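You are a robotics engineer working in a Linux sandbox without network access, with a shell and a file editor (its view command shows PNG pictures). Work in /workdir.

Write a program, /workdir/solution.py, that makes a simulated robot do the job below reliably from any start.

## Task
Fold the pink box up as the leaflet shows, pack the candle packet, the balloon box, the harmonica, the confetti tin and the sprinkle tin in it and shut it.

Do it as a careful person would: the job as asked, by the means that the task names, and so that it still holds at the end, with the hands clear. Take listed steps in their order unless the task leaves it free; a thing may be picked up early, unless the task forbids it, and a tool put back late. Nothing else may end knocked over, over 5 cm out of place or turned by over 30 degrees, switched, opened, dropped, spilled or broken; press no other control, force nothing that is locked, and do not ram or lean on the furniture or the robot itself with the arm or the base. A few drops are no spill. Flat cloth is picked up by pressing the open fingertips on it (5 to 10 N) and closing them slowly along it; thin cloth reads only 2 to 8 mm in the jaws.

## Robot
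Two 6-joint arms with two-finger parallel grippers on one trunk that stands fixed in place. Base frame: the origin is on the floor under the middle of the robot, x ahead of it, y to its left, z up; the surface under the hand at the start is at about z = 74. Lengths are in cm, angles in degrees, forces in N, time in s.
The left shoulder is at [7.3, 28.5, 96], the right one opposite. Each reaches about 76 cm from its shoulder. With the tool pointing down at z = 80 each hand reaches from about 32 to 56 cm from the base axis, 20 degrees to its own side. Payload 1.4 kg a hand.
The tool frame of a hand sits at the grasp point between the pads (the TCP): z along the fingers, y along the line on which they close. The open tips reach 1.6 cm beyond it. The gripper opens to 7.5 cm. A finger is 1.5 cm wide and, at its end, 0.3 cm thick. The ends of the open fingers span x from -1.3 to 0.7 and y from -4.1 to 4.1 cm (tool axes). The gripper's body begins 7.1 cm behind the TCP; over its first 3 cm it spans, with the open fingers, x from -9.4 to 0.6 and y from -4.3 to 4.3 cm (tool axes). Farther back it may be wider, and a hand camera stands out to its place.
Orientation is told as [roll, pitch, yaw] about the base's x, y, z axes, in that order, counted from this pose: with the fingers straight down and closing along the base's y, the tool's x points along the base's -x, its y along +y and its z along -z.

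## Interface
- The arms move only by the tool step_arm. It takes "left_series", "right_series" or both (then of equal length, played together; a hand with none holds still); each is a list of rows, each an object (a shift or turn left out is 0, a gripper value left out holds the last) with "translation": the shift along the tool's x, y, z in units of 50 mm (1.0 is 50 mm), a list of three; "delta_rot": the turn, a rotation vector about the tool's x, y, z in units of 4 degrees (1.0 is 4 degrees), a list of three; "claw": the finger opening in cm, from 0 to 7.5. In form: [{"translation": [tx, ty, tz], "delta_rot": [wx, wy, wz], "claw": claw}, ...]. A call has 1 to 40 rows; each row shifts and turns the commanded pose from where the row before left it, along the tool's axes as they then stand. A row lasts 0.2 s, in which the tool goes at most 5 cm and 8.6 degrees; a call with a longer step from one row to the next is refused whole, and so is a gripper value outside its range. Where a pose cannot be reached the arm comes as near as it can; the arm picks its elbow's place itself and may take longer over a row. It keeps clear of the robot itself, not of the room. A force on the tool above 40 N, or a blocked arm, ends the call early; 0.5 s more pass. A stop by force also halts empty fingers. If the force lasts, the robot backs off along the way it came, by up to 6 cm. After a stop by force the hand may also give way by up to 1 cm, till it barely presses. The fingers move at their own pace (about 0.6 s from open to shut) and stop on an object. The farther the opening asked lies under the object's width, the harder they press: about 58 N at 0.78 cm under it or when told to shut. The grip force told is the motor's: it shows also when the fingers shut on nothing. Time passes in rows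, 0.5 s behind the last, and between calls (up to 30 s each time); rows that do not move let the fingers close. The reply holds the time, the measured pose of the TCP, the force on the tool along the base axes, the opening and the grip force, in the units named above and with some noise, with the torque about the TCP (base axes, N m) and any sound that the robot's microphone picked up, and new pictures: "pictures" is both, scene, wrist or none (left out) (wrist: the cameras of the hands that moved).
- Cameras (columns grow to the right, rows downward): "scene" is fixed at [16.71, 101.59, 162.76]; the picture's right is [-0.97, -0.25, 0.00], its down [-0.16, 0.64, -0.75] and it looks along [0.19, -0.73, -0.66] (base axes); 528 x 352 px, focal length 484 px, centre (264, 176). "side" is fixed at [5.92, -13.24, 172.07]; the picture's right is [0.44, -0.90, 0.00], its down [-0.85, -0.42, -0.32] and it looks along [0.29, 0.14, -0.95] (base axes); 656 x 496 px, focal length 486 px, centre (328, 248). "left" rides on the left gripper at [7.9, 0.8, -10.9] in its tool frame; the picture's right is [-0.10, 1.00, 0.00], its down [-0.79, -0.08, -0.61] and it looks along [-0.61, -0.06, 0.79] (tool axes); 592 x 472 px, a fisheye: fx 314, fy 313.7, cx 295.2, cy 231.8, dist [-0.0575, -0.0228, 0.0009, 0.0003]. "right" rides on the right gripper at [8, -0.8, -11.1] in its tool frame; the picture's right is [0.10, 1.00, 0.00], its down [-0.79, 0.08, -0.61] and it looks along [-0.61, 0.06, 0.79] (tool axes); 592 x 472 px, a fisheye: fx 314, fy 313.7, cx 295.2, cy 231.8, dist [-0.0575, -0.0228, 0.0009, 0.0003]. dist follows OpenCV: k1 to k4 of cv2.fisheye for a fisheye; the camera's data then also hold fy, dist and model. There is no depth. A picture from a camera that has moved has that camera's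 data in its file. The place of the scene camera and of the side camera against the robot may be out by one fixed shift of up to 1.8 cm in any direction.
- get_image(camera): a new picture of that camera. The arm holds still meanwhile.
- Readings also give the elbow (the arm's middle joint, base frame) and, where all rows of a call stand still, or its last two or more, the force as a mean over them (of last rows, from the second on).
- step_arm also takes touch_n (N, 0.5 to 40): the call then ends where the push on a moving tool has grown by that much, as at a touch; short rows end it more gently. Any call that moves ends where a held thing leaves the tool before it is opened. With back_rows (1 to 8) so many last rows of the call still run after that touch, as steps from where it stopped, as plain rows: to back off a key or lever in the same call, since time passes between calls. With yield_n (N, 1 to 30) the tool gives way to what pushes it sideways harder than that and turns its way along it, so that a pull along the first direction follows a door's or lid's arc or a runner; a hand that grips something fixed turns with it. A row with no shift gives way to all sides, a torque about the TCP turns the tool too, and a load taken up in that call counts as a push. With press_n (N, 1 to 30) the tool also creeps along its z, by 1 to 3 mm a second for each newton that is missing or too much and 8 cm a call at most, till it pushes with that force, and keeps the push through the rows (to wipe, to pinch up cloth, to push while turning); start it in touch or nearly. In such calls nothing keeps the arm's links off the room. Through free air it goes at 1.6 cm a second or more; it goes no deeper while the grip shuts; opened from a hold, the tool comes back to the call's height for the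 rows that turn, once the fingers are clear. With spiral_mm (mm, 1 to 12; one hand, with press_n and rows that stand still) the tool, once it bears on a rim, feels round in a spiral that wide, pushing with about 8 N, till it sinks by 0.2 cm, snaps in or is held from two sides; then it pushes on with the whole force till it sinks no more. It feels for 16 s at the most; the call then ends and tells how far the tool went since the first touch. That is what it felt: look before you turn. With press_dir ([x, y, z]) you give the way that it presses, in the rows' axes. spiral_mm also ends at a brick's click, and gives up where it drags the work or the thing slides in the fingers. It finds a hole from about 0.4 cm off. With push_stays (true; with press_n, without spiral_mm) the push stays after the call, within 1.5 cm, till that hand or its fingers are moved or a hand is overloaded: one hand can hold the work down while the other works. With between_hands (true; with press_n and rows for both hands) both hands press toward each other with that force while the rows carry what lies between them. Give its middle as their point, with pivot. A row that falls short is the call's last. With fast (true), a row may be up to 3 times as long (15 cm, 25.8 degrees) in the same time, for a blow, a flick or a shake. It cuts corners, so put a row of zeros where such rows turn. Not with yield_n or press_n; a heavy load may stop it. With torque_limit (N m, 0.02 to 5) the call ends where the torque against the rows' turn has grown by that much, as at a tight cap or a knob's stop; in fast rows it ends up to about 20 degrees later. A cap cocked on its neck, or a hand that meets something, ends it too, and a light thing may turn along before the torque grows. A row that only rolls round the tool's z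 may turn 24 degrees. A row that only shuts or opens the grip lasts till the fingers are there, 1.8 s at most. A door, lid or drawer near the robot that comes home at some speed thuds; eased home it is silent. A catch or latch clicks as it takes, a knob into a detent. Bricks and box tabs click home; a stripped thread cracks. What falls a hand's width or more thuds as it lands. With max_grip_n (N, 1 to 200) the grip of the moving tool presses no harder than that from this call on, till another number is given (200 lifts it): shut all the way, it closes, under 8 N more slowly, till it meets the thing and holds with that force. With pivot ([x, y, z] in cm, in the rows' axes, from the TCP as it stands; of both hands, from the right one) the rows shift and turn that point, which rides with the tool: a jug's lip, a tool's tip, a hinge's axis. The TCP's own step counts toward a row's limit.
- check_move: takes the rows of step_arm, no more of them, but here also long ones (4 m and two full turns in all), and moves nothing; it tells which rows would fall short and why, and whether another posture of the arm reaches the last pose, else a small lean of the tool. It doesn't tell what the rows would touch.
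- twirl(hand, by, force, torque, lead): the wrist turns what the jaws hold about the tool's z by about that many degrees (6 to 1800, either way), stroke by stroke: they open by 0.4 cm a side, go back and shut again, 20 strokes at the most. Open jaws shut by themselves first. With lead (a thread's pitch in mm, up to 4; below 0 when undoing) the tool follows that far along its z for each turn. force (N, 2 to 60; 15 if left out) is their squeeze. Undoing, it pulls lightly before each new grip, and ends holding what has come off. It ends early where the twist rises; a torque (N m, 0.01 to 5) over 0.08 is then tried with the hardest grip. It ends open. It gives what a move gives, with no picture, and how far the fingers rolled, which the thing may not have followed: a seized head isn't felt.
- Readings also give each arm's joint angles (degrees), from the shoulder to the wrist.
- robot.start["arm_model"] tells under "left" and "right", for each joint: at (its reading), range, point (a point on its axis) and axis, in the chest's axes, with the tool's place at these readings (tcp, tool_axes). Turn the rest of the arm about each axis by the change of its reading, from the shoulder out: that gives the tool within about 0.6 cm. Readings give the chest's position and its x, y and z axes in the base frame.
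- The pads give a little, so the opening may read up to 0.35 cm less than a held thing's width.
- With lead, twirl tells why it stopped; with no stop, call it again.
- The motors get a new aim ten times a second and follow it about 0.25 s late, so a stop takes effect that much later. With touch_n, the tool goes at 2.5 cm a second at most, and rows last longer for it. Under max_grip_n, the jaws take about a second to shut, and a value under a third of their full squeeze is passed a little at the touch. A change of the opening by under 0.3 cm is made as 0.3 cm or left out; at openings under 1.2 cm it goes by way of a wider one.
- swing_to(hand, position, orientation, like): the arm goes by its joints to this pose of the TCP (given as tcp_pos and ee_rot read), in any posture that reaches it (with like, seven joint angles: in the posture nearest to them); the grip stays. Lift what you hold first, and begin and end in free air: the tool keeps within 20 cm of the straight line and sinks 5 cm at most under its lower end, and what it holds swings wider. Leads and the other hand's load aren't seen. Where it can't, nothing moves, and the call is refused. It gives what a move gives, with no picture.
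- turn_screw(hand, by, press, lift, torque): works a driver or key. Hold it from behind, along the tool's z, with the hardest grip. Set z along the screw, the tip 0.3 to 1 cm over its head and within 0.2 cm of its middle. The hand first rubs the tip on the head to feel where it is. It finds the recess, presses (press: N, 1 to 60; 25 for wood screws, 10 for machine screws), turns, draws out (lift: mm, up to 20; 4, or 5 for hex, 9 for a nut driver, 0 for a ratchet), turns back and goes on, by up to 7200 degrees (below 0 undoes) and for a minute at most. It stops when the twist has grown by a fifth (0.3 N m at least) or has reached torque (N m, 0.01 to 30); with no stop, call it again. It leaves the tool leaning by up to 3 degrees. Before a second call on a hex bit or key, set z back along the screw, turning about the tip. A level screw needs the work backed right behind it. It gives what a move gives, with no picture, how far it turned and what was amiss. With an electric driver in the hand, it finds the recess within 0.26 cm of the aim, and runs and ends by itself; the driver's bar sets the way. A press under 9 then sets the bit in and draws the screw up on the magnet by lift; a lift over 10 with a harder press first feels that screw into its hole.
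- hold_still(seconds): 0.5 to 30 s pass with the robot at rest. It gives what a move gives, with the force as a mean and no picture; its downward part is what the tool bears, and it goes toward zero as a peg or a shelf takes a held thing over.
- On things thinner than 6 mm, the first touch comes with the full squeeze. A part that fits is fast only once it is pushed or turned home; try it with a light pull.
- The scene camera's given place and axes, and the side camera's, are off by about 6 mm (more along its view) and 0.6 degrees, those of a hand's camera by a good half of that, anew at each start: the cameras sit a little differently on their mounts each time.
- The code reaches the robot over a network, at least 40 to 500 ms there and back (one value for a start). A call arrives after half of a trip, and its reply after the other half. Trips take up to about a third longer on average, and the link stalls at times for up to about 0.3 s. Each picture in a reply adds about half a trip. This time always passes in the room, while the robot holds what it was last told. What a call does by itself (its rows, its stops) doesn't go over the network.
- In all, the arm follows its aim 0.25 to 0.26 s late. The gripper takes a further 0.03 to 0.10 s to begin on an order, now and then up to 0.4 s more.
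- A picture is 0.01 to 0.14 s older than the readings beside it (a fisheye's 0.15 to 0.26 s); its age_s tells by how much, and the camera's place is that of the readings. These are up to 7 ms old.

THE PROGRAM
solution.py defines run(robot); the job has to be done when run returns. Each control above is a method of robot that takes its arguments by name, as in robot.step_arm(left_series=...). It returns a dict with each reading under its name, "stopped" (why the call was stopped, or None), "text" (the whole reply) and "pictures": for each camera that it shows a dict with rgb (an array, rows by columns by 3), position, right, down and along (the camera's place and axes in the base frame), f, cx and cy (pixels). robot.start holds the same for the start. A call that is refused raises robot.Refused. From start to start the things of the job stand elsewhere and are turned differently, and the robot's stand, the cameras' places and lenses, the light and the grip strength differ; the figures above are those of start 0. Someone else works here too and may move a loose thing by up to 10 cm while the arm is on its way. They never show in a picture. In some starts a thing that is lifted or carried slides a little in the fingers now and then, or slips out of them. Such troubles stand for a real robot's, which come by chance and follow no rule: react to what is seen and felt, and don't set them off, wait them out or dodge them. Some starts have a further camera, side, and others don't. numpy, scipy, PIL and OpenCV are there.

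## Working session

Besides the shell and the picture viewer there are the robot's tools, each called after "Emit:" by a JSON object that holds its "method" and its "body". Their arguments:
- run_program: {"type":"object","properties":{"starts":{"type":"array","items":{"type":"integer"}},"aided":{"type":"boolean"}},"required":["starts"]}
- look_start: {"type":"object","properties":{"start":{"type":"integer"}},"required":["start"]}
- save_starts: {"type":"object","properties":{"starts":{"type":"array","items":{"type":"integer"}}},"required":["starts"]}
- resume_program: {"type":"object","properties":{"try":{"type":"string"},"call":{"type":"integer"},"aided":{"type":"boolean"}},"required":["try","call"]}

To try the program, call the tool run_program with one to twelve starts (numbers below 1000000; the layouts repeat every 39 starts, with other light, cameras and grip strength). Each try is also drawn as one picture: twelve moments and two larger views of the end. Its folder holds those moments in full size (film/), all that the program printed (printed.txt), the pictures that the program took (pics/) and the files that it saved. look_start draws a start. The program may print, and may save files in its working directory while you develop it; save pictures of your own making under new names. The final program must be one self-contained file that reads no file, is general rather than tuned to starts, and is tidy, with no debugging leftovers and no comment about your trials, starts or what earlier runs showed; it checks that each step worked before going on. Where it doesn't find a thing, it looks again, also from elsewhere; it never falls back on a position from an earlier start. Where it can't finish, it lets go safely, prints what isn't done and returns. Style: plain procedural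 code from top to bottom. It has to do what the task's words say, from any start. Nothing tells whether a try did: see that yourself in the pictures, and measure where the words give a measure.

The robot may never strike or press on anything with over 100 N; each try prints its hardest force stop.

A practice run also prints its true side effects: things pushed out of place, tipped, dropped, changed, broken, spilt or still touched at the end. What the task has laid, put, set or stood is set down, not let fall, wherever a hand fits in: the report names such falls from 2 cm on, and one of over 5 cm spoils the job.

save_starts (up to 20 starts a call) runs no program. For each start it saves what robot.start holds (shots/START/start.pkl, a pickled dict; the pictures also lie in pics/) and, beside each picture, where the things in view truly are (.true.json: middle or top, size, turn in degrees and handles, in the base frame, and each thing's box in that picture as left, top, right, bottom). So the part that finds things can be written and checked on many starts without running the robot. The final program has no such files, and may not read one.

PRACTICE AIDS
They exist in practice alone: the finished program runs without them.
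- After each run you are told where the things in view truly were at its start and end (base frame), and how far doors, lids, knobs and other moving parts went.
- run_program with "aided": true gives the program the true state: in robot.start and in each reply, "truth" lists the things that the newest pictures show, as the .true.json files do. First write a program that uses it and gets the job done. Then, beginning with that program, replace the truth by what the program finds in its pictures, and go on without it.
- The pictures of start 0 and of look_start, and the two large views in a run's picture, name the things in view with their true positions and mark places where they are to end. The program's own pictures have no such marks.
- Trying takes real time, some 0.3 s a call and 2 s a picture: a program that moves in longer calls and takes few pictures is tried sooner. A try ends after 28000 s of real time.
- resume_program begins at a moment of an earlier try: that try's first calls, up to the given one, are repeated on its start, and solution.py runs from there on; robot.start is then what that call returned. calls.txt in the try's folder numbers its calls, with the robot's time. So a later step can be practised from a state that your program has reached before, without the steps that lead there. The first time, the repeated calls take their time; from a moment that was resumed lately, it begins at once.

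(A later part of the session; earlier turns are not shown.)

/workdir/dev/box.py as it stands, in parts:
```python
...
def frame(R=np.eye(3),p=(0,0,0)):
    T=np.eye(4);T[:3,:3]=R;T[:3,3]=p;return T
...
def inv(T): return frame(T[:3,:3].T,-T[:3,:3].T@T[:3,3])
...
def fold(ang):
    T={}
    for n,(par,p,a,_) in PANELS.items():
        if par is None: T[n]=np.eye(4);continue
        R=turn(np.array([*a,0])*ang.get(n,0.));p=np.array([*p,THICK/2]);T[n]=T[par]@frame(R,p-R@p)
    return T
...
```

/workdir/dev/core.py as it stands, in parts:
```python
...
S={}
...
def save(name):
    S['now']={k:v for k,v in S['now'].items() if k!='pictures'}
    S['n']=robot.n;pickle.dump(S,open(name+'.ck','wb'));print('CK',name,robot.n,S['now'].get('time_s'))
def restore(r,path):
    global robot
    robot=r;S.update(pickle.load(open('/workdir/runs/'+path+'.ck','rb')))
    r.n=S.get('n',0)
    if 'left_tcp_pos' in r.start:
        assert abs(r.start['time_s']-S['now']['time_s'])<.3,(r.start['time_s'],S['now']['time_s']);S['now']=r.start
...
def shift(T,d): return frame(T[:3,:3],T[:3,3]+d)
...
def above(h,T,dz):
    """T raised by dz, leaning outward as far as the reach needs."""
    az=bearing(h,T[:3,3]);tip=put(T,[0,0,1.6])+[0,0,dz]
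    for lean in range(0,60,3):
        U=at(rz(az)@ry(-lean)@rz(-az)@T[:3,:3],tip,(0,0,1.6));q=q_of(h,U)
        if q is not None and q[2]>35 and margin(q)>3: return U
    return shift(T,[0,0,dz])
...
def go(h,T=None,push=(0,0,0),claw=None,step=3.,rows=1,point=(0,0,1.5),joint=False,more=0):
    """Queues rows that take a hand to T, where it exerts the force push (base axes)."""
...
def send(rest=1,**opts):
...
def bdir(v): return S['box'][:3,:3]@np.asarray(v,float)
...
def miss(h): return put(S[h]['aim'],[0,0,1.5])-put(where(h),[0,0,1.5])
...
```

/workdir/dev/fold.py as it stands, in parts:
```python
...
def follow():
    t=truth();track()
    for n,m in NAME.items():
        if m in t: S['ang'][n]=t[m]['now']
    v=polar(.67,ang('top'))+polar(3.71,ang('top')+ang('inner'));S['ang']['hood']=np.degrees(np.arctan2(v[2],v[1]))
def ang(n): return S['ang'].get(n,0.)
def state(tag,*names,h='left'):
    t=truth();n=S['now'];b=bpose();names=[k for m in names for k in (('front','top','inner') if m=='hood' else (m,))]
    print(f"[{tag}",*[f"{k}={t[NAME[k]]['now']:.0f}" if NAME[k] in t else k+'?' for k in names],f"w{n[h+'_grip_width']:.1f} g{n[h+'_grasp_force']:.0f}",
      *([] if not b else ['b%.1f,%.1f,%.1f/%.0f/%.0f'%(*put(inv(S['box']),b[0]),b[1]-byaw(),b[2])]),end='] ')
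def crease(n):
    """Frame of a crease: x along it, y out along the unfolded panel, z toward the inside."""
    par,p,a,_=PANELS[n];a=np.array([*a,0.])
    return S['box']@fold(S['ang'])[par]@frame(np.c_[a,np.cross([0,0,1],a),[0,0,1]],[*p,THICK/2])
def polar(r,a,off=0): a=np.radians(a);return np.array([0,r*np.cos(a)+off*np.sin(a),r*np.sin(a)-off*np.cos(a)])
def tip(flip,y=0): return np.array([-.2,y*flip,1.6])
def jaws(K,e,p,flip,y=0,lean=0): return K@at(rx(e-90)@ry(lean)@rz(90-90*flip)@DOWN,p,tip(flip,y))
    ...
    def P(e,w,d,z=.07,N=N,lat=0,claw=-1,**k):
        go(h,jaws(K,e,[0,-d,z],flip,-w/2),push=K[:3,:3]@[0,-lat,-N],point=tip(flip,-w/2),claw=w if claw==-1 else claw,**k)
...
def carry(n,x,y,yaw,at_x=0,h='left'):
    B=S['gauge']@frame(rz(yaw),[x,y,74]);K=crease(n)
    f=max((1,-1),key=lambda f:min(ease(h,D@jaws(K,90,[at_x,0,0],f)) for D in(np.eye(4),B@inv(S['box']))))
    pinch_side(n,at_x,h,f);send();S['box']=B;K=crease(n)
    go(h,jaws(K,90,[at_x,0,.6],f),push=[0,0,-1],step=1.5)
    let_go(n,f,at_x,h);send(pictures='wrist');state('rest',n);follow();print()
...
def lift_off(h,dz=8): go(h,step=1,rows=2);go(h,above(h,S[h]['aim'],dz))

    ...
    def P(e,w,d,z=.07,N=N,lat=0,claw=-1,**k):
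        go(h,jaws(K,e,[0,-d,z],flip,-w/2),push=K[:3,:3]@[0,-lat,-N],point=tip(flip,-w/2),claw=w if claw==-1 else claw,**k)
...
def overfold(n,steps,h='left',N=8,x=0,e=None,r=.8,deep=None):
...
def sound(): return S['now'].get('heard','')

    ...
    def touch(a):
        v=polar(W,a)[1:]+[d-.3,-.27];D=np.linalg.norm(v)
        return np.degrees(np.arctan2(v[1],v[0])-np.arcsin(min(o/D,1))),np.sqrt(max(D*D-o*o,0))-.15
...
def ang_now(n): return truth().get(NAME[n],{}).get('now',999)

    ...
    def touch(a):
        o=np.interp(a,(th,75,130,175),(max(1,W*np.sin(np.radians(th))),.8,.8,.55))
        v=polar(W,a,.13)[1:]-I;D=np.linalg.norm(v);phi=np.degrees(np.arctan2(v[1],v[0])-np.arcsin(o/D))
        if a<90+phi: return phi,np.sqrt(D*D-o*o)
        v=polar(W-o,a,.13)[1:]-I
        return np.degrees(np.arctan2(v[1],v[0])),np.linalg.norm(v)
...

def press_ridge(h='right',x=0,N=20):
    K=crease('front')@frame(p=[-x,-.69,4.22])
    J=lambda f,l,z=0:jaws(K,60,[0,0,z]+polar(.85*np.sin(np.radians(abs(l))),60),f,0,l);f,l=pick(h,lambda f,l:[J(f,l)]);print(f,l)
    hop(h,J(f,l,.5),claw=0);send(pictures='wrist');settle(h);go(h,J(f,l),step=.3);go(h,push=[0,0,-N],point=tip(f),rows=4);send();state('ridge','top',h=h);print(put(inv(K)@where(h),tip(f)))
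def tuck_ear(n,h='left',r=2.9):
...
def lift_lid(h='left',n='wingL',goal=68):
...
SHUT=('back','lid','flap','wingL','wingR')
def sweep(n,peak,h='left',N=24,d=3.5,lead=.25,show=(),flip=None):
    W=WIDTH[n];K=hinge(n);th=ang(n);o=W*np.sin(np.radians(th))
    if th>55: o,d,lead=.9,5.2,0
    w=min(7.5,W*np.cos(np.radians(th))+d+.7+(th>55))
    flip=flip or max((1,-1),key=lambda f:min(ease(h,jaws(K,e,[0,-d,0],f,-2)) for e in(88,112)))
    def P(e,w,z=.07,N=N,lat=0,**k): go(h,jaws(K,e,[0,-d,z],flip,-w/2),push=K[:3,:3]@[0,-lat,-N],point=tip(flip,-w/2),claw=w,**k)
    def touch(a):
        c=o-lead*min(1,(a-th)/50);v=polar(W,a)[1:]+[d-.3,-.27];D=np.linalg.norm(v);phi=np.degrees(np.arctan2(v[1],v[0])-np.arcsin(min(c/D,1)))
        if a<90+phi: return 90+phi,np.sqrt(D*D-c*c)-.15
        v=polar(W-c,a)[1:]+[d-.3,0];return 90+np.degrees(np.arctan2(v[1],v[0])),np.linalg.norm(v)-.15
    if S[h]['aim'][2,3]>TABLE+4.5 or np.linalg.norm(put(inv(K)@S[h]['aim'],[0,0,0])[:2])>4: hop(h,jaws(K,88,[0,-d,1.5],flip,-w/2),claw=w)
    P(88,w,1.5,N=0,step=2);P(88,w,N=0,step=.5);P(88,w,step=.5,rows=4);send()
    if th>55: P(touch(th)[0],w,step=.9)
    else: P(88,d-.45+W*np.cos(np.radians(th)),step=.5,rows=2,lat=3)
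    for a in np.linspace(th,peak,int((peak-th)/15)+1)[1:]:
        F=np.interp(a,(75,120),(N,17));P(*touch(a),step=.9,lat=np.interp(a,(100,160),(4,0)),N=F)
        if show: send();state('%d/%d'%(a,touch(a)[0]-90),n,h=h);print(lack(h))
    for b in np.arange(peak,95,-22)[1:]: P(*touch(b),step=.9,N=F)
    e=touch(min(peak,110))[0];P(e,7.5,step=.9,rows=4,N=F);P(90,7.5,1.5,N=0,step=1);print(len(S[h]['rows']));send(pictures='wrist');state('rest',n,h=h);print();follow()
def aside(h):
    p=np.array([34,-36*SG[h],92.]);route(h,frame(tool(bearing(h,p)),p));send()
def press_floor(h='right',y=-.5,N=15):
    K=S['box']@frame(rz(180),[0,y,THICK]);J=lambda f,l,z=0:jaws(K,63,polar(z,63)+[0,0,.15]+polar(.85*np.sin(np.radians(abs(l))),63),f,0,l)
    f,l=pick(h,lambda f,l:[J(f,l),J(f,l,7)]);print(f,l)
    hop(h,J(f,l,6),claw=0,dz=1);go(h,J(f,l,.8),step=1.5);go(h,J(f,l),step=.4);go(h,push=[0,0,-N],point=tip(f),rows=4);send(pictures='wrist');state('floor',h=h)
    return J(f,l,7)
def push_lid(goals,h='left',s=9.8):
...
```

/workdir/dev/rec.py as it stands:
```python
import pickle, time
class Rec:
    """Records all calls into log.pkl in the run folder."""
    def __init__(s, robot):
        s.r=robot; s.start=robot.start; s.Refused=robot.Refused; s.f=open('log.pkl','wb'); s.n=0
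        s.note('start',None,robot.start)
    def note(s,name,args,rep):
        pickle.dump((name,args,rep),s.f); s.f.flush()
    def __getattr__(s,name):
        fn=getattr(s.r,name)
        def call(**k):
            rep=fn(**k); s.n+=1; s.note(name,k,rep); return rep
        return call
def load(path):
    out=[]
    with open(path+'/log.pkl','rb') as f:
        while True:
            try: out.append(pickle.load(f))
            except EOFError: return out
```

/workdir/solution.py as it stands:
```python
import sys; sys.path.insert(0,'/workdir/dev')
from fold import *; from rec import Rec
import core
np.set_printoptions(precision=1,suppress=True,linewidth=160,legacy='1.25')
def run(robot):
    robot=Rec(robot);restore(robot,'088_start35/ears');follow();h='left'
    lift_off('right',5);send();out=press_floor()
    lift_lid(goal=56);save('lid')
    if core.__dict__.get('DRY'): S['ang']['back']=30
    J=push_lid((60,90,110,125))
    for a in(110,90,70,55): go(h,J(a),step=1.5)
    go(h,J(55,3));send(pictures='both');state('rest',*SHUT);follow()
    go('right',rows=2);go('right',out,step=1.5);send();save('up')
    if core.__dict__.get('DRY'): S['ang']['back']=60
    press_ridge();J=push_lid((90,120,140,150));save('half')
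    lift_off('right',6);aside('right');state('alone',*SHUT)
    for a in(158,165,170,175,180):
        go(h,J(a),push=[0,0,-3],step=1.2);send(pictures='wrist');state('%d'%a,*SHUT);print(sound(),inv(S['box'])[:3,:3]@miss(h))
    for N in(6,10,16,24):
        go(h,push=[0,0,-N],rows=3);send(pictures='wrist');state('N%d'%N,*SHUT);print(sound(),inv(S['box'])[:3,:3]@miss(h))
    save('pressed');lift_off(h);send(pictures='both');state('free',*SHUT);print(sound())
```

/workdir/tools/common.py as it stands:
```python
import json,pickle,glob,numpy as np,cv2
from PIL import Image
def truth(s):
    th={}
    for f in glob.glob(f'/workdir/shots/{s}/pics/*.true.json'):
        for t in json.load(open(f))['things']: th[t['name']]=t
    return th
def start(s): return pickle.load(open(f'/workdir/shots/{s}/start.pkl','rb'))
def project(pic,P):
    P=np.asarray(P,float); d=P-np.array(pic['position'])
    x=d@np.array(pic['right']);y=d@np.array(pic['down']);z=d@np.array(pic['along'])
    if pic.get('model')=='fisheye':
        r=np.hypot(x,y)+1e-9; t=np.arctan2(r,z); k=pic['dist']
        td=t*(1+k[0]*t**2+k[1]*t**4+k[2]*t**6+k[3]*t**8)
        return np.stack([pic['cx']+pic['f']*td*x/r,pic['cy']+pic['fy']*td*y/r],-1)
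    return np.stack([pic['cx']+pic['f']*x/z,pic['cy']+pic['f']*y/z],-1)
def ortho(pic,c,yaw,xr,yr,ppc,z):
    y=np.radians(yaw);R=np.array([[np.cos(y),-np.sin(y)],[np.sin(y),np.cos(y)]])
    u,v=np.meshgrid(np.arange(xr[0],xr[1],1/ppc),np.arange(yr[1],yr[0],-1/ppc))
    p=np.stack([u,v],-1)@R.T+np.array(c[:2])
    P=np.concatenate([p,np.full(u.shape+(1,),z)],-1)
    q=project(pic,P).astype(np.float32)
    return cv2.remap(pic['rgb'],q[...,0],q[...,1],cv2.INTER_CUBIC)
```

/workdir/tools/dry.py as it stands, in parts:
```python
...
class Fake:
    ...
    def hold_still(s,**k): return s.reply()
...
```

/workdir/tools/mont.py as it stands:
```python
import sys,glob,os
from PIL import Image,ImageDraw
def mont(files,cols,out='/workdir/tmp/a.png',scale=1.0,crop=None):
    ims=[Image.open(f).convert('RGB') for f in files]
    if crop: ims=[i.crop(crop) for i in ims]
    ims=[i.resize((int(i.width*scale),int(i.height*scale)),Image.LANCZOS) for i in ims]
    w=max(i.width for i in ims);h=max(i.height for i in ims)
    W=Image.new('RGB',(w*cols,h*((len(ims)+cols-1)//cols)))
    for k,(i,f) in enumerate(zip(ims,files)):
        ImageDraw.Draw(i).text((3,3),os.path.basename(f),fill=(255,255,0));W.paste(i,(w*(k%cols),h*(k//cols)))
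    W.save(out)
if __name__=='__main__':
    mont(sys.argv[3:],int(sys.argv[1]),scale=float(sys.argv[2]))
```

Emit:
{"method": "resume_program", "body": {"try": "088_start35", "call": 378, "aided": true}}

```text
start 35: the program crashed; ended at 1078 s after 12 calls; force stops 0; side effects: bd box is still touched; bd box left dust is still touched; picture: runs/089_start35/film.png
truly, at the start (base frame, cm): pink box middle [40.7, 4.7, 74.1], turned 14.0 degrees; candle packet middle [32.0, -19.2, 74.8], turned -130.0 degrees; pink box inside top [40.6, 4.9, 74.3], turned 14.0 degrees; balloon box middle [42.7, -21.8, 74.9], turned 4.0 degrees; harmonica middle [38.5, -31.6, 74.8], turned -1.0 degrees; confetti tin middle [59.4, -16.5, 74.8], turned 159.0 degrees; sprinkle tin middle [50.8, -19.1, 74.9], turned -72.0 degrees; pink box left side middle [29.4, 1.9, 74.1], turned to 0.0 degrees (shut 90.0, open 0.0); pink box left back ear middle [27.4, 10.2, 74.1], turned to 0.0 degrees (shut 90.0, open 0.0); pink box left front ear middle [31.6, -6.6, 74.1], turned to 0.0 degrees (shut 90.0, open 0.0); pink box back wall middle [38.6, 13.1, 74.1], turned to -0.0 degrees (shut 90.0, open 0.0); pink box front wall middle [42.8, -3.7, 74.1], turned to -0.0 degrees (shut 90.0, open 0.0); pink box left lid wing middle [26.2, 18.6, 74.1], turned to 0.0 degrees (shut 90.0, open 0.0); pink box wall top middle [43.3, -5.9, 74.1], turned to -0.0 degrees (shut 90.0, open 0.0); pink box inner wall middle [43.9, -8.1, 74.1], turned to 0.0 degrees (shut 90.0, open 0.0); pink box lid middle [36.6, 20.9, 74.1], turned to -0.0 degrees (shut 90.0, open 0.0)
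truly, at the end (base frame, cm): pink box middle [41.5, 12.9, 74.1], turned 0.0 degrees; candle packet middle [32.0, -19.2, 74.8], turned -130.0 degrees; pink box inside top [41.5, 13.1, 74.3], turned 0.0 degrees; balloon box middle [42.7, -21.8, 74.9], turned 4.0 degrees; harmonica middle [38.5, -31.6, 74.8], turned -1.0 degrees; confetti tin middle [59.4, -16.5, 74.8], turned 159.0 degrees; sprinkle tin middle [50.8, -19.1, 74.9], turned -72.0 degrees; pink box left lid wing middle [32.3, 23.1, 83.9], turned to 89.4 degrees (shut 90.0, open 0.0); pink box inner wall middle [41.5, 7.0, 76.1], turned to 88.0 degrees (shut 90.0, open 0.0); pink box front wall middle [41.5, 6.3, 76.1], turned to 89.2 degrees (shut 90.0, open 0.0); pink box wall top middle [41.5, 6.6, 78.0], turned to 91.0 degrees (shut 90.0, open 0.0); pink box left front ear middle [34.2, 6.6, 76.1], turned to 89.5 degrees (shut 90.0, open 0.0); pink box back wall middle [41.5, 20.6, 75.8], turned to 59.0 degrees (shut 90.0, open 0.0); pink box left side middle [31.8, 12.9, 76.1], turned to 89.0 degrees (shut 90.0, open 0.0); pink box lid middle [41.5, 24.3, 83.0], turned to 5.0 degrees (shut 90.0, open 0.0); pink box lid flap middle [41.5, 25.5, 89.0], turned to 100.1 degrees (shut 90.0, open 0.0)
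truly, parts that move: pink box left side turns from 90 (shut) to 0 (open) degrees: 0 at the start, 0 to 89 on the way, 89 at the end; pink box left back ear turns from 90 (shut) to 0 (open) degrees: 0 at the start, 0 to 172 on the way, 93.3 at the end; pink box left front ear turns from 90 (shut) to 0 (open) degrees: 0 at the start, 0 to 89.5 on the way, 89.5 at the end; pink box back wall turns from 90 (shut) to 0 (open) degrees: -0 at the start, -0.1 to 59 on the way, 59 at the end; pink box front wall turns from 90 (shut) to 0 (open) degrees: -0 at the start, -0 to 89.3 on the way, 89.2 at the end; pink box left lid wing turns from 90 (shut) to 0 (open) degrees: 0 at the start, 0 to 89.7 on the way, 89.4 at the end; pink box wall top turns from 90 (shut) to 0 (open) degrees: -0 at the start, -0 to 91 on the way, 91 at the end; pink box inner wall turns from 90 (shut) to 0 (open) degrees: 0 at the start, 0 to 88 on the way, 88 at the end
-1 0
[floor w0.0 g41 b0.4,0.4,0.1/1/0] !! room left (2.2448809844439515, -1, 0)
-1
[pinch wingL=90 w0.2 g53 b0.4,0.4,0.1/1/0] [13.6 back? lid=4 wingL=89 w0.3 g23 b0.4,0.4,0.1/1/0] [27.2 back=22 lid=5 wingL=89 w0.3 g23 b0.4,0.4,0.1/1/0] [40.8 back=37 lid=4 wingL=89 w0.3 g23 b0.4,0.4,0.1/1/0] [54.4 back=50 lid=5 wingL=89 w0.3 g23 b0.4,0.4,0.1/1/0] STOP None ['row 4 (row 4: the arm would meet the other arm; short by 0.6 cm and 3.0 degrees)']
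Traceback (most recent call last):
  File "solution.py", line 8, in run
    lift_lid();save('lid')
    ~~~~~~~~^^
  File "/workdir/dev/fold.py", line 332, in lift_lid
    if k%2: send();state(a,'back','lid',n)
            ~~~~^^
  File "/workdir/dev/core.py", line 213, in send
    if STRICT: raise RuntimeError('stopped')
               ^^^^^^^^^^^^^^^^^^^^^^^^^^^^^
RuntimeError: stopped
```

```bash
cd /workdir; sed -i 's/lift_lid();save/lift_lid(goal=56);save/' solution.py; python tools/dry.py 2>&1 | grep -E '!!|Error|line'
```

```text
  !! call 17 {'body right': {'inner', 'fearR', 'front', 'top'}}
```

Emit:
{"method": "resume_program", "body": {"try": "088_start35", "call": 378, "aided": true}}

```text
start 35: the program crashed; ended at 1133 s after 36 calls; force stops 1, the hardest at 40 N; side effects: bd box lid is still touched; picture: runs/090_start35/film.png
truly, at the start (base frame, cm): pink box middle [40.7, 4.7, 74.1], turned 14.0 degrees; candle packet middle [32.0, -19.2, 74.8], turned -130.0 degrees; pink box inside top [40.6, 4.9, 74.3], turned 14.0 degrees; balloon box middle [42.7, -21.8, 74.9], turned 4.0 degrees; harmonica middle [38.5, -31.6, 74.8], turned -1.0 degrees; confetti tin middle [59.4, -16.5, 74.8], turned 159.0 degrees; sprinkle tin middle [50.8, -19.1, 74.9], turned -72.0 degrees; pink box left side middle [29.4, 1.9, 74.1], turned to 0.0 degrees (shut 90.0, open 0.0); pink box left back ear middle [27.4, 10.2, 74.1], turned to 0.0 degrees (shut 90.0, open 0.0); pink box left front ear middle [31.6, -6.6, 74.1], turned to 0.0 degrees (shut 90.0, open 0.0); pink box back wall middle [38.6, 13.1, 74.1], turned to -0.0 degrees (shut 90.0, open 0.0); pink box front wall middle [42.8, -3.7, 74.1], turned to -0.0 degrees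 (shut 90.0, open 0.0); pink box left lid wing middle [26.2, 18.6, 74.1], turned to 0.0 degrees (shut 90.0, open 0.0); pink box wall top middle [43.3, -5.9, 74.1], turned to -0.0 degrees (shut 90.0, open 0.0); pink box inner wall middle [43.9, -8.1, 74.1], turned to 0.0 degrees (shut 90.0, open 0.0); pink box lid middle [36.6, 20.9, 74.1], turned to -0.0 degrees (shut 90.0, open 0.0)
truly, at the end (base frame, cm): pink box middle [41.2, -0.8, 74.1], turned 1.0 degrees; candle packet middle [32.0, -19.2, 74.8], turned -130.0 degrees; pink box inside top [41.2, -0.6, 74.3], turned 1.0 degrees; balloon box middle [42.7, -21.8, 74.9], turned 4.0 degrees; harmonica middle [38.5, -31.6, 74.8], turned -1.0 degrees; confetti tin middle [59.4, -16.5, 74.8], turned 159.0 degrees; sprinkle tin middle [50.8, -19.1, 74.9], turned -72.0 degrees; pink box lid middle [41.0, 9.3, 83.4], turned to 24.7 degrees (shut 90.0, open 0.0); pink box lid flap middle [41.1, 9.0, 89.4], turned to 100.2 degrees (shut 90.0, open 0.0); pink box left lid wing middle [31.6, 7.9, 83.9], turned to 78.3 degrees (shut 90.0, open 0.0); pink box right lid wing middle [50.5, 8.1, 83.9], turned to 78.7 degrees (shut 90.0, open 0.0); pink box back wall middle [41.1, 7.0, 75.7], turned to 54.4 degrees (shut 90.0, open 0.0); pink box left back ear middle [33.6, 5.3, 76.1], turned to 94.3 degrees (shut 90.0, open 0.0); pink box right back ear middle [48.6, 5.5, 76.1], turned to 92.7 degrees (shut 90.0, open 0.0); pink box left side middle [31.5, -0.9, 76.1], turned to 88.8 degrees (shut 90.0, open 0.0); pink box right side middle [50.9, -0.7, 76.1], turned to 88.8 degrees (shut 90.0, open 0.0)
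truly, parts that move: pink box left side turns from 90 (shut) to 0 (open) degrees: 0 at the start, 0 to 89 on the way, 88.8 at the end; pink box left back ear turns from 90 (shut) to 0 (open) degrees: 0 at the start, 0 to 111 on the way, 94.3 at the end; pink box left front ear turns from 90 (shut) to 0 (open) degrees: 0 at the start, 0 to 89.5 on the way, 89.5 at the end; pink box back wall turns from 90 (shut) to 0 (open) degrees: -0 at the start, -0 to 91.7 on the way, 54.4 at the end; pink box front wall turns from 90 (shut) to 0 (open) degrees: -0 at the start, -0 to 89.2 on the way, 89.2 at the end; pink box left lid wing turns from 90 (shut) to 0 (open) degrees: 0 at the start, 0 to 90.5 on the way, 78.3 at the end; pink box wall top turns from 90 (shut) to 0 (open) degrees: -0 at the start, -0 to 91 on the way, 90.8 at the end; pink box inner wall turns from 90 (shut) to 0 (open) degrees: 0 at the start, 0 to 88.1 on the way, 88.1 at the end
[44.8 back=38 lid=8 wingL=88 w0.3 g22 b0.4,0.5,0.2/1/0] [56.0 back=50 lid=7 wingL=89 w0.3 g22 b0.4,0.5,0.1/1/0] [rest back=16 lid? wingL=81 w3.0 g0 b0.4,0.5,0.1/1/0] 
CK lid 391 1076.2
1 0
[60 back=51 lid=10 flap=100 wingL? wingR? w0.0 g40 b0.4,0.4,0.1/1/0]  [ 0.1  0.3 -0.2]
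[90 back=83 lid=11 flap=100 wingL? wingR? w0.0 g40 b0.4,0.4,0.1/1/0]  [0.1 0.4 0.1]
[110 back=91 lid=18 flap=100 wingL? wingR? w0.0 g40 b0.4,0.4,0.1/1/0]  [0.2 0.1 0.1]
[125 back=91 lid=33 flap=100 wingL? wingR? w0.0 g40 b0.4,0.4,0.1/1/0]  [0.1 0.2 0.1]
[rest back=45 lid=13 flap=100 wingL? wingR? w0.0 g40 b0.4,0.4,0.1/1/0] CK up 398 1100.0
-1 0
[ridge top=91 w0.0 g40 b0.4,0.4,0.2/1/0] [ 0.3  0.4 -0.7]
1 0
[90 back? lid=19 flap=100 wingL=81 wingR=83 w0.0 g40 b0.4,0.4,0.2/1/0]  [0.3 0.6 0.1]
[120 back? lid=29 flap=100 wingL=81 wingR=83 w0.0 g40 b0.4,0.4,0.2/1/0]  [0.2 0.3 0.1]
[140 back? lid=46 flap=100 wingL=81 wingR=83 w0.0 g40 b0.4,0.4,0.2/1/0]  [ 0.2 -0.  -0.1]
[150 back? lid=46 flap=100 wingL=80 wingR=82 w0.0 g40 b0.4,0.4,0.2/1/0]  [ 0.2 -1.  -1.4]
CK half 405 1116.4
[alone back=91 lid=46 flap=100 wingL=80 wingR=81 w0.0 g40 b0.5,-1.0,0.1/-1/0] [158 back=91 lid=46 flap=100 wingL=79 wingR=80 w0.0 g40 b0.5,-1.0,0.1/-1/0]  [ 0.1 -0.6 -2.4]
[165 back=91 lid=46 flap=100 wingL=79 wingR=80 w0.0 g40 b0.5,-1.0,0.1/-1/0]  [ 0.1 -0.9 -3.5]
[170 back=91 lid=46 flap=100 wingL=79 wingR=80 w0.0 g40 b0.6,-1.6,0.1/-0/0]  [ 0.  -0.6 -4.3]
[175 back=91 lid=46 flap=100 wingL=79 wingR=80 w0.0 g41 b0.6,-1.6,0.1/-0/0]  [ 0.  -0.7 -5.1]
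[180 back=92 lid=46 flap=100 wingL=79 wingR=79 w0.0 g39 b0.6,-1.6,0.1/-0/0]  [ 0.1 -0.8 -5.6]
[N6 back=92 lid=45 flap=100 wingL=78 wingR=79 w0.0 g40 b0.6,-1.6,0.1/-0/0]  [ 0.2 -0.9 -5.5]
[N10 back=92 lid=45 flap=100 wingL=78 wingR=79 w0.0 g40 b0.6,-1.6,0.1/-0/0]  [ 0.3 -0.9 -5.4]
STOP stopped in row 3 (left hand): the force on the tool passed its limit at 40  []
Traceback (most recent call last):
  File "solution.py", line 20, in run
    go(h,push=[0,0,-N],rows=3);send(pictures='wrist');state('N%d'%N,*SHUT);print(sound(),inv(S['box'])[:3,:3]@miss(h))
                               ~~~~^^^^^^^^^^^^^^^^^^
  File "/workdir/dev/core.py", line 213, in send
    if STRICT: raise RuntimeError('stopped')
               ^^^^^^^^^^^^^^^^^^^^^^^^^^^^^
RuntimeError: stopped
```

```bash
cd /workdir
python - <<'E'
s=open('dev/fold.py').read()
s=s.replace("""    for b in np.arange(peak,95,-22)[1:]: P(*touch(b),step=.9,N=F)
""","""    if peak>150:
        w=touch(180)[1]
        for e,z in((90,.2),(87,.1),(86.5,.05)): go(h,jaws(K,e,[0,-d,z],flip,-w/2),push=[0,0,-20],point=tip(flip),claw=w,step=.9,rows=2)
    for b in np.arange(peak,95,-22)[1:]: P(*touch(b),step=.9,N=F)
""")
open('dev/fold.py','w').write(s)
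E
cat > solution.py <<'E'
import sys; sys.path.insert(0,'/workdir/dev')
from fold import *; from rec import Rec
import core
np.set_printoptions(precision=1,suppress=True,linewidth=160,legacy='1.25')
def run(robot):
    robot=Rec(robot);restore(robot,'087_start35/wingL');follow();h='left';DRY=core.__dict__.get('DRY')
    sweep('wingL',160,N=20);sweep('wingR',160,N=20);lift_off(h);send();save('wings')
    if not DRY and min(ang('wingL'),ang('wingR'))<86: return
    carry('sideL',41,13,0);aside('left');save('moved')
    press_ridge();tuck_ear('bearR');tuck_ear('bearL');save('ears')
    lift_off('right',5);send();out=press_floor()
    lift_lid(goal=56);save('lid')
    if DRY: S['ang']['back']=30
    J=push_lid((125,))
    for a in(110,90,70,55): go(h,J(a),step=1.5)
    go(h,J(55,3));send(pictures='both');state('rest',*SHUT);follow()
    go('right',rows=2);go('right',out,step=1.5);send();save('up')
    if DRY: S['ang']['back']=60
    press_ridge();J=push_lid((135,150));save('half')
    if not DRY and ang_now('lid')<52: return
    for a in(158,165):
        go(h,J(a),push=[0,0,-2],step=1.2);send(pictures='wrist');state('%d'%a,*SHUT);print(sound(),inv(S['box'])[:3,:3]@miss(h))
        if a==158: lift_off('right',6);aside('right');state('alone',*SHUT)
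    for a in(170,175,180):
        go(h,J(a),push=[0,0,-3],step=1.2);send(pictures='wrist');state('%d'%a,*SHUT);print(sound(),inv(S['box'])[:3,:3]@miss(h))
    for N in(6,10,16,24):
        go(h,push=[0,0,-N],rows=3);send(pictures='wrist');state('N%d'%N,*SHUT);print(sound(),inv(S['box'])[:3,:3]@miss(h))
    save('pressed');lift_off(h);send(pictures='both');state('free',*SHUT);print(sound())
E
python tools/dry.py 2>&1 | grep -E '!!|Error|line'
```

```text
  !! call 5 {'body left': {'bearR'}}
  !! call 36 {'body right': {'top', 'inner', 'fearR', 'front'}}
```

Emit:
{"method": "resume_program", "body": {"try": "087_start35", "call": 353, "aided": true}}

```text
start 35: the program ran to its end; ended at 1138 s after 59 calls; force stops 0; side effects: bd box lid is still touched; picture: runs/091_start35/film.png
truly, at the start (base frame, cm): pink box middle [40.7, 4.7, 74.1], turned 14.0 degrees; candle packet middle [32.0, -19.2, 74.8], turned -130.0 degrees; pink box inside top [40.6, 4.9, 74.3], turned 14.0 degrees; balloon box middle [42.7, -21.8, 74.9], turned 4.0 degrees; harmonica middle [38.5, -31.6, 74.8], turned -1.0 degrees; confetti tin middle [59.4, -16.5, 74.8], turned 159.0 degrees; sprinkle tin middle [50.8, -19.1, 74.9], turned -72.0 degrees; pink box left side middle [29.4, 1.9, 74.1], turned to 0.0 degrees (shut 90.0, open 0.0); pink box left back ear middle [27.4, 10.2, 74.1], turned to 0.0 degrees (shut 90.0, open 0.0); pink box left front ear middle [31.6, -6.6, 74.1], turned to 0.0 degrees (shut 90.0, open 0.0); pink box back wall middle [38.6, 13.1, 74.1], turned to -0.0 degrees (shut 90.0, open 0.0); pink box front wall middle [42.8, -3.7, 74.1], turned to -0.0 degrees (shut 90.0, open 0.0); pink box left lid wing middle [26.2, 18.6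, 74.1], turned to 0.0 degrees (shut 90.0, open 0.0); pink box wall top middle [43.3, -5.9, 74.1], turned to -0.0 degrees (shut 90.0, open 0.0); pink box inner wall middle [43.9, -8.1, 74.1], turned to 0.0 degrees (shut 90.0, open 0.0); pink box lid middle [36.6, 20.9, 74.1], turned to -0.0 degrees (shut 90.0, open 0.0)
truly, at the end (base frame, cm): pink box middle [41.2, 9.5, 74.1], turned -1.0 degrees; candle packet middle [32.0, -19.2, 74.8], turned -130.0 degrees; pink box inside top [41.2, 9.7, 74.3], turned -1.0 degrees; balloon box middle [42.7, -21.8, 74.9], turned 4.0 degrees; harmonica middle [38.5, -31.6, 74.8], turned -1.0 degrees; confetti tin middle [59.4, -16.5, 74.8], turned 159.0 degrees; sprinkle tin middle [50.8, -19.1, 74.9], turned -72.0 degrees; pink box lid flap middle [41.1, 8.0, 85.2], turned to 100.2 degrees (shut 90.0, open 0.0); pink box lid middle [41.2, 13.2, 82.1], turned to 66.2 degrees (shut 90.0, open 0.0); pink box left lid wing middle [32.0, 12.2, 81.3], turned to 88.5 degrees (shut 90.0, open 0.0); pink box right lid wing middle [50.4, 11.8, 81.3], turned to 91.9 degrees (shut 90.0, open 0.0); pink box wall top middle [41.0, 3.1, 78.0], turned to 91.0 degrees (shut 90.0, open 0.0); pink box inner wall middle [41.0, 3.5, 76.1], turned to 88.0 degrees (shut 90.0, open 0.0); pink box back wall middle [41.3, 16.9, 76.0], turned to 69.0 degrees (shut 90.0, open 0.0); pink box front wall middle [41.0, 2.8, 76.1], turned to 89.2 degrees (shut 90.0, open 0.0); pink box left back ear middle [33.9, 16.0, 76.1], turned to 88.6 degrees (shut 90.0, open 0.0)
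truly, parts that move: pink box left side turns from 90 (shut) to 0 (open) degrees: 0 at the start, 0 to 89.6 on the way, 89.6 at the end; pink box left back ear turns from 90 (shut) to 0 (open) degrees: 0 at the start, 0 to 172 on the way, 88.6 at the end; pink box left front ear turns from 90 (shut) to 0 (open) degrees: 0 at the start, 0 to 89.5 on the way, 89.5 at the end; pink box back wall turns from 90 (shut) to 0 (open) degrees: -0 at the start, -0.1 to 90.8 on the way, 69 at the end; pink box front wall turns from 90 (shut) to 0 (open) degrees: -0 at the start, -0 to 89.3 on the way, 89.2 at the end; pink box left lid wing turns from 90 (shut) to 0 (open) degrees: 0 at the start, 0 to 91.6 on the way, 88.5 at the end; pink box wall top turns from 90 (shut) to 0 (open) degrees: -0 at the start, -0 to 91 on the way, 91 at the end; pink box inner wall turns from 90 (shut) to 0 (open) degrees: 0 at the start, 0 to 88 on the way, 88 at the end
35
[rest wingL=92 w7.5 g0 b0.4,0.5,0.2/1/0] 
35
[rest wingR=92 w7.5 g0 b0.4,0.5,0.2/1/0] 
CK wings 359 998.5
[rest sideL=89 w5.0 g0 b0.8,0.1,0.2/-0/0] 
CK moved 362 1012.3
-1 0
[ridge top=91 w0.0 g41 b0.4,0.4,0.2/1/0] [ 0.5  0.4 -0.8]
-1 15
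[150 bearR=164 w0.0 g38 b0.4,0.4,0.2/1/0] [flat bearR=172 w0.0 g39 b0.4,0.4,0.2/1/0] [rest bearR=92 w0.0 g38 b0.4,0.4,0.2/1/0] 
1 15
[150 bearL=170 w0.0 g39 b0.4,0.4,0.2/1/0] [flat bearL=172 w0.0 g38 b0.4,0.4,0.2/1/0] [rest bearL=94 w0.0 g39 b0.4,0.4,0.2/1/0] 
CK ears 377 1051.4
-1 0
[floor w0.0 g40 b0.4,0.5,0.1/1/0] 1
[pinch wingL=91 w0.3 g42 b0.4,0.5,0.1/1/0] [11.2 back=8 lid=3 wingL=89 w0.3 g22 b0.4,0.5,0.1/1/0] [22.4 back? lid=6 wingL=88 w0.3 g23 b0.4,0.5,0.1/1/0] [33.599999999999994 back=28 lid=6 wingL=88 w0.3 g22 b0.4,0.5,0.2/1/0] [44.8 back=40 lid=6 wingL=88 w0.3 g23 b0.4,0.5,0.2/1/0] [56.0 back=52 lid=4 wingL=89 w0.3 g23 b0.4,0.5,0.2/1/0] [rest back=17 lid? wingL=88 w3.0 g0 b0.4,0.6,0.1/1/0] 
CK lid 390 1078.3
1 0
[125 back=91 lid=34 flap=100 wingL=88 wingR? w0.0 g39 b0.4,0.4,0.1/1/0]  [0.4 0.2 0.2]
[rest back=43 lid=13 flap=100 wingL? wingR? w0.0 g40 b0.4,0.4,0.1/1/0] CK up 394 1099.1
-1 0
[ridge top=91 w0.0 g41 b0.4,0.4,0.2/1/0] [ 0.4  0.5 -0.7]
1 0
[135 back? lid=43 flap=100 wingL=88 wingR=92 w0.0 g40 b0.4,0.4,0.2/1/0]  [0.2 0.2 0.1]
[150 back=91 lid=58 flap=100 wingL=88 wingR=92 w0.0 g40 b0.4,0.4,0.2/1/0]  [0.2 0.2 0.1]
CK half 401 1116.0
[158 back=91 lid=66 flap=100 wingL=88 wingR=92 w0.0 g40 b0.4,0.4,0.1/1/0]  [0.3 0.  0.2]
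[alone back=91 lid=67 flap=100 wingL=88 wingR=92 w0.0 g40 b0.4,0.4,0.1/1/0] [165 back=91 lid=74 flap=100 wingL=88 wingR=92 w0.0 g40 b0.4,0.4,0.1/1/0]  [ 0.3 -0.1  0.3]
[170 back=91 lid=80 flap=100 wingL=88 wingR=92 w0.0 g40 b0.4,0.4,0.1/1/0]  [ 0.3 -0.1  0.4]
[175 back=91 lid=85 flap=100 wingL=88 wingR? w0.0 g40 b0.4,0.4,0.1/1/0]  [ 0.3 -0.1  0.5]
[180 back=91 lid=90 flap=100 wingL=88 wingR? w0.0 g40 b0.4,0.4,0.1/1/0]  [ 0.4 -0.2  0.5]
[N6 back=91 lid=93 flap=100 wingL=88 wingR? w0.0 g40 b0.4,0.5,0.1/1/0]  [ 0.4 -0.3  0.9]
[N10 back=91 lid=93 flap=100 wingL=88 wingR? w0.0 g40 b0.4,0.5,0.1/1/0]  [ 0.3 -0.3  1. ]
[N16 back=91 lid=93 flap=100 wingL=88 wingR? w0.0 g40 b0.4,0.5,0.1/1/0]  [ 0.4 -0.4  1.1]
[N24 back=91 lid=93 flap=101 wingL=88 wingR? w0.0 g39 b0.4,0.5,0.1/1/0]  [ 0.4 -0.5  1.2]
CK pressed 411 1135.5
[free back=69 lid=66 flap=100 wingL=88 wingR=92 w0.0 g39 b0.3,-3.0,0.1/1/0]
```

```bash
cd /workdir
cat > tmp/l.py <<'E'
import sys;sys.path.insert(0,'/workdir/dev')
import rec,json,cv2,numpy as np
L=rec.load('runs/091_start35');seen={}
for n,a,r in L[-8:]:
    for t in r.get('truth',[]): seen[t['name']]=t
for k in('pink box','pink box lid','pink box lid flap','pink box inside','pink box inner wall','candle packet'): print(seen.get(k))
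print(list(seen))
r=L[-2][2];print(r['text'][:1500])
cv2.imwrite('tmp/a.png',r['pictures']['left']['rgb'][...,::-1])
E
python tmp/l.py; ls runs/091_start35 runs/091_start35/film; ls tmp | head -50
```

```text
{'name': 'pink box', 'centre': [41.2, 9.5, 74.1], 'size': [19.3, 13.3, 0.3], 'yaw': -1.0, 'tilt': 0, 'foot_top_z': [74.0, 74.3]}
{'name': 'pink box lid', 'centre': [41.2, 13.2, 82.1], 'moves': 'turns', 'axis': [1.0, -0.02, 0.0], 'pivot': [41.3, 17.6, 77.8], 'now': 66.2, 'shut_open': [90.0, 0.0]}
{'name': 'pink box lid flap', 'centre': [41.1, 8.0, 85.2], 'handles': [[41.1, 7.5, 84.6]], 'moves': 'turns', 'axis': [1.0, -0.02, 0.0], 'pivot': [41.2, 8.8, 86.5], 'now': 100.2, 'shut_open': [90.0, 0.0]}
{'name': 'pink box inside', 'top': [41.2, 9.7, 74.3], 'size': [16.6, 9.6], 'yaw': -1.0}
{'name': 'pink box inner wall', 'centre': [41.0, 3.5, 76.1], 'handles': [[41.0, 3.6, 75.0]], 'moves': 'turns', 'axis': [-1.0, 0.02, 0.0], 'pivot': [41.0, 3.5, 78.0], 'now': 88.0, 'shut_open': [90.0, 0.0]}
{'name': 'candle packet', 'centre': [32.0, -19.2, 74.8], 'size': [4.0, 7.0, 1.7], 'yaw': -130.0, 'tilt': 0, 'foot_top_z': [74.0, 75.7]}
['pink box', 'candle packet', 'pink box inside', 'balloon box', 'harmonica', 'confetti tin', 'sprinkle tin', 'pink box lid', 'pink box lid flap', 'pink box wall top', 'pink box inner wall', 'pink box front wall', 'pink box left front ear', 'pink box left lid wing', 'pink box back wall', 'pink box right lid wing', 'pink box left side', 'pink box left back ear']
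time_s: 1135.5
left_tcp_pos: [40.77, 10.21, 78.9]
left_ee_rot: [-18.2, 0.9, 2.4]
left_contact_force: [0.3, -1.0, 22.3]
left_moment: [-0.05, -0.04, 0.0]
left_grip_width: 0.0
left_grasp_force: 39.3
left_joint angles: [20.2, 42.1, 0.0, 94.2, 37.3, 72.9, 23.7]
left_elbow: [24.5, 23.19, 115.59]
right_tcp_pos: [34.72, -35.88, 91.94]
right_ee_rot: [1.1, -2.3, -9.9]
right_contact_force: [0.8, -1.0, -0.3]
right_moment: [-0.01, 0.0, -0.06]
right_grip_width: 0.0
right_grasp_force: 40.5
right_joint angles: [-11.9, 13.5, 0.0, 103.0, 61.3, 88.8, -2.0]
right_elbow: [14.01, -31.68, 121.7]
left joints allow a turn about the tool's z of: [140.0, -100.0]
chest position: [-0.03, -0.01, 95.99]
chest axes: [[1.0, 0.0, 0.0003], [0.0, 1.0, 0.0001], [-0.0003, -0.0001, 1.0]]
stops so far: 3, the hardest at 40 N
runs/091_start35:
calls.txt
ears.ck
film
film.png
half.ck
lid.ck
log.pkl
moved.ck
pics
pressed.ck
printed.txt
solution.py
up.ck
wings.ck

runs/091_start35/film:
00_963s.png
01_1017s.png
02_1072s.png
03_1072s.png
04_1078s.png
05_1092s.png
06_1096s.png
07_1114s.png
08_1116s.png
09_1116s.png
10_1138s.png
11_1138s.png
a.png
b.png
blk.py
brake.ck
cal.pkl
colldata.pkl
creased.ck
creep.ck
ear.ck
ears.ck
flap.ck
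flap25.ck
free.ck
front.ck
half.ck
held.ck
hood.ck
inner.ck
l.py
lid.ck
lift.ck
locked.ck
log.pkl
low.ck
mid.ck
moved.ck
over.ck
pressed.ck
r.py
ridge.ck
roll1.ck
roll2.ck
rolled.ck
sides.ck
squeezed.ck
stood.ck
t.py
up.ck
wing.ck
wingL.ck
wingL25.ck
wingL30.ck
wingL33.ck
wingR.ck
wingR25.ck
wingR33.ck
wings.ck
wiped.ck
```

View /workdir/tmp/a.png

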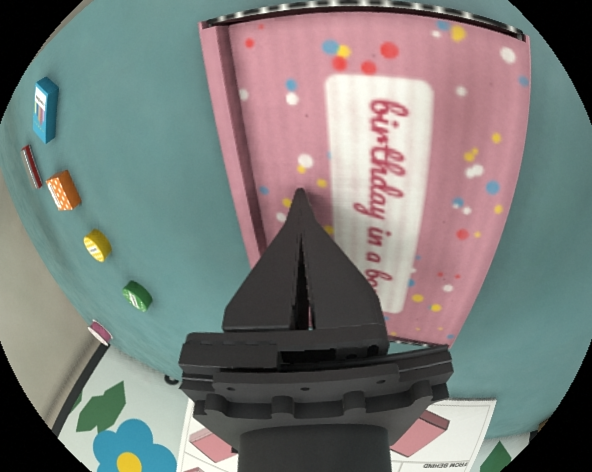

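```bash
cd /workdir; cat > tmp/l.py <<'E'
import sys,glob;sys.path.insert(0,'/workdir/dev')
import rec,json,cv2,numpy as np
# the wrist picture with most leaflet in it
best=[]
for d in sorted(glob.glob('runs/00*'))+sorted(glob.glob('runs/01[0-2]*')):
    for f in glob.glob(d+'/pics/*left.png')+glob.glob(d+'/pics/*right.png'):
        im=cv2.imread(f);w=(im.min(2)>185)&(im.max(2).astype(int)-im.min(2)<25)
        best.append((int(w[:330].sum()),f))
best.sort(reverse=True);print(best[:6])
E
python tmp/l.py; grep -il leaflet runs/*/solution.py | head
```

```text
[(28262, 'runs/007_start29/pics/035_left.png'), (28146, 'runs/007_start29/pics/002_left.png'), (27113, 'runs/007_start29/pics/065_right.png'), (26193, 'runs/007_start29/pics/014_left.png'), (20871, 'runs/007_start29/pics/007_left.png'), (20302, 'runs/007_start29/pics/066_right.png')]
```

```bash
cd /workdir; cat > tmp/l.py <<'E'
import sys,glob;sys.path.insert(0,'/workdir/tools')
from common import *
best=[]
for s in range(39):
    p=start(s)['pictures']['side'];im=p['rgb'];w=((im.min(2)>165)&(im.max(2).astype(int)-im.min(2)<35)).astype(np.uint8)
    n,lab,st,c=cv2.connectedComponentsWithStats(cv2.morphologyEx(w,cv2.MORPH_CLOSE,np.ones((5,5))))
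    best.append((s,st[1:,4].max()))
print(sorted(best,key=lambda t:-t[1])[:5])
E
ls runs/00[1-8]*/ | head -60; python tools/mont.py 2 1 runs/007_start29/pics/035_left.png runs/007_start29/pics/014_left.png
```

```text
runs/003_start15/:
pics

runs/004_start4/:
calls.txt
film
film.png
pics
printed.txt
solution.py

runs/005_start4/:
calls.txt
film
film.png
log.pkl
pics
printed.txt
solution.py

runs/006_start4/:
calls.txt
film
film.png
log.pkl
pics
printed.txt
solution.py

runs/007_start29/:
calls.txt
film
film.png
log.pkl
pics
printed.txt
solution.py

runs/007_start35/:
calls.txt
film
film.png
log.pkl
pics
printed.txt
solution.py

runs/008_start35/:
calls.txt
film
film.png
log.pkl
pics
printed.txt
solution.py
```

View /workdir/tmp/a.png

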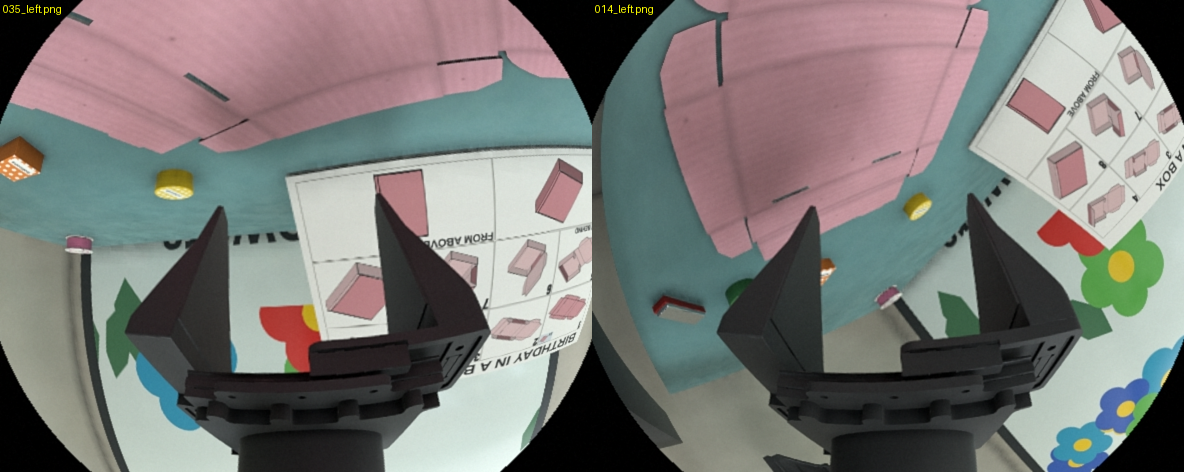

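```bash
cd /workdir
python - <<'E'
s=open('dev/fold.py').read()
s=s.replace("""def press_ridge(h='right',x=0,N=20):
    K=crease('front')@frame(p=[-x,-.69,4.22])
    J=lambda f,l,z=0:jaws(K,60,[0,0,z]+polar(.85*np.sin(np.radians(abs(l))),60),f,0,l)""","""def press_ridge(h='right',x=0,N=20,y=-.69,e=60):
    K=crease('front')@frame(p=[-x,y,4.22])
    J=lambda f,l,z=0:jaws(K,e,[0,0,z]+polar(.85*np.sin(np.radians(abs(l))),e),f,0,l)""")
open('dev/fold.py','w').write(s)
E
cat > solution.py <<'E'
import sys; sys.path.insert(0,'/workdir/dev')
from fold import *; from rec import Rec
import core
np.set_printoptions(precision=1,suppress=True,linewidth=160,legacy='1.25')
def run(robot):
    robot=Rec(robot);restore(robot,'091_start35/wings');follow();h='left';DRY=core.__dict__.get('DRY')
    overfold('flap',(70,48),e=95)
    carry('sideL',41,13,0);aside('left');save('moved')
    press_ridge();tuck_ear('bearR');tuck_ear('bearL');save('ears')
    lift_off('right',5);send();out=press_floor()
    lift_lid(goal=56);save('lid')
    if DRY: S['ang']['back']=30
    J=push_lid((115,))
    for a in(110,90,70,55): go(h,J(a),step=1.5)
    go(h,J(55,3));send(pictures='both');state('rest',*SHUT);follow()
    go('right',rows=2);go('right',out,step=1.5);send();save('up')
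    if DRY: S['ang']['back']=60
    press_ridge(y=-.85,e=56);J=push_lid((135,));save('half')
    for a,N in((145,2),(152,3),(158,4),(163,5),(168,6),(172,7)):
        go(h,J(a),push=[0,0,-N],step=1.2,rows=2);send(pictures='wrist');state('%d'%a,*SHUT);print(sound(),inv(S['box'])[:3,:3]@miss(h),inv(S['box'])[:3,:3]@miss('right'))
    save('in');go('right',rows=3);go('right',shift(S['right']['aim'],bdir([0,-2,1])),step=.5);send(pictures='wrist');state('alone',*SHUT);lift_off('right',6);aside('right')
    for N in(7,12,20):
        go(h,J(180),push=[0,0,-N],rows=3);send(pictures='wrist');state('N%d'%N,*SHUT);print(sound(),inv(S['box'])[:3,:3]@miss(h))
    save('pressed');go(h,rows=4);go(h,above(h,S[h]['aim'],2),step=.5);lift_off(h,12);send(pictures='both');state('free',*SHUT);print(sound())
    robot.hold_still(seconds=20)
E
python tools/dry.py 2>&1 | grep -E '!!|Error|line'
```

```text
  !! call 35 {'body right': {'top', 'fearR', 'inner', 'front'}}
```

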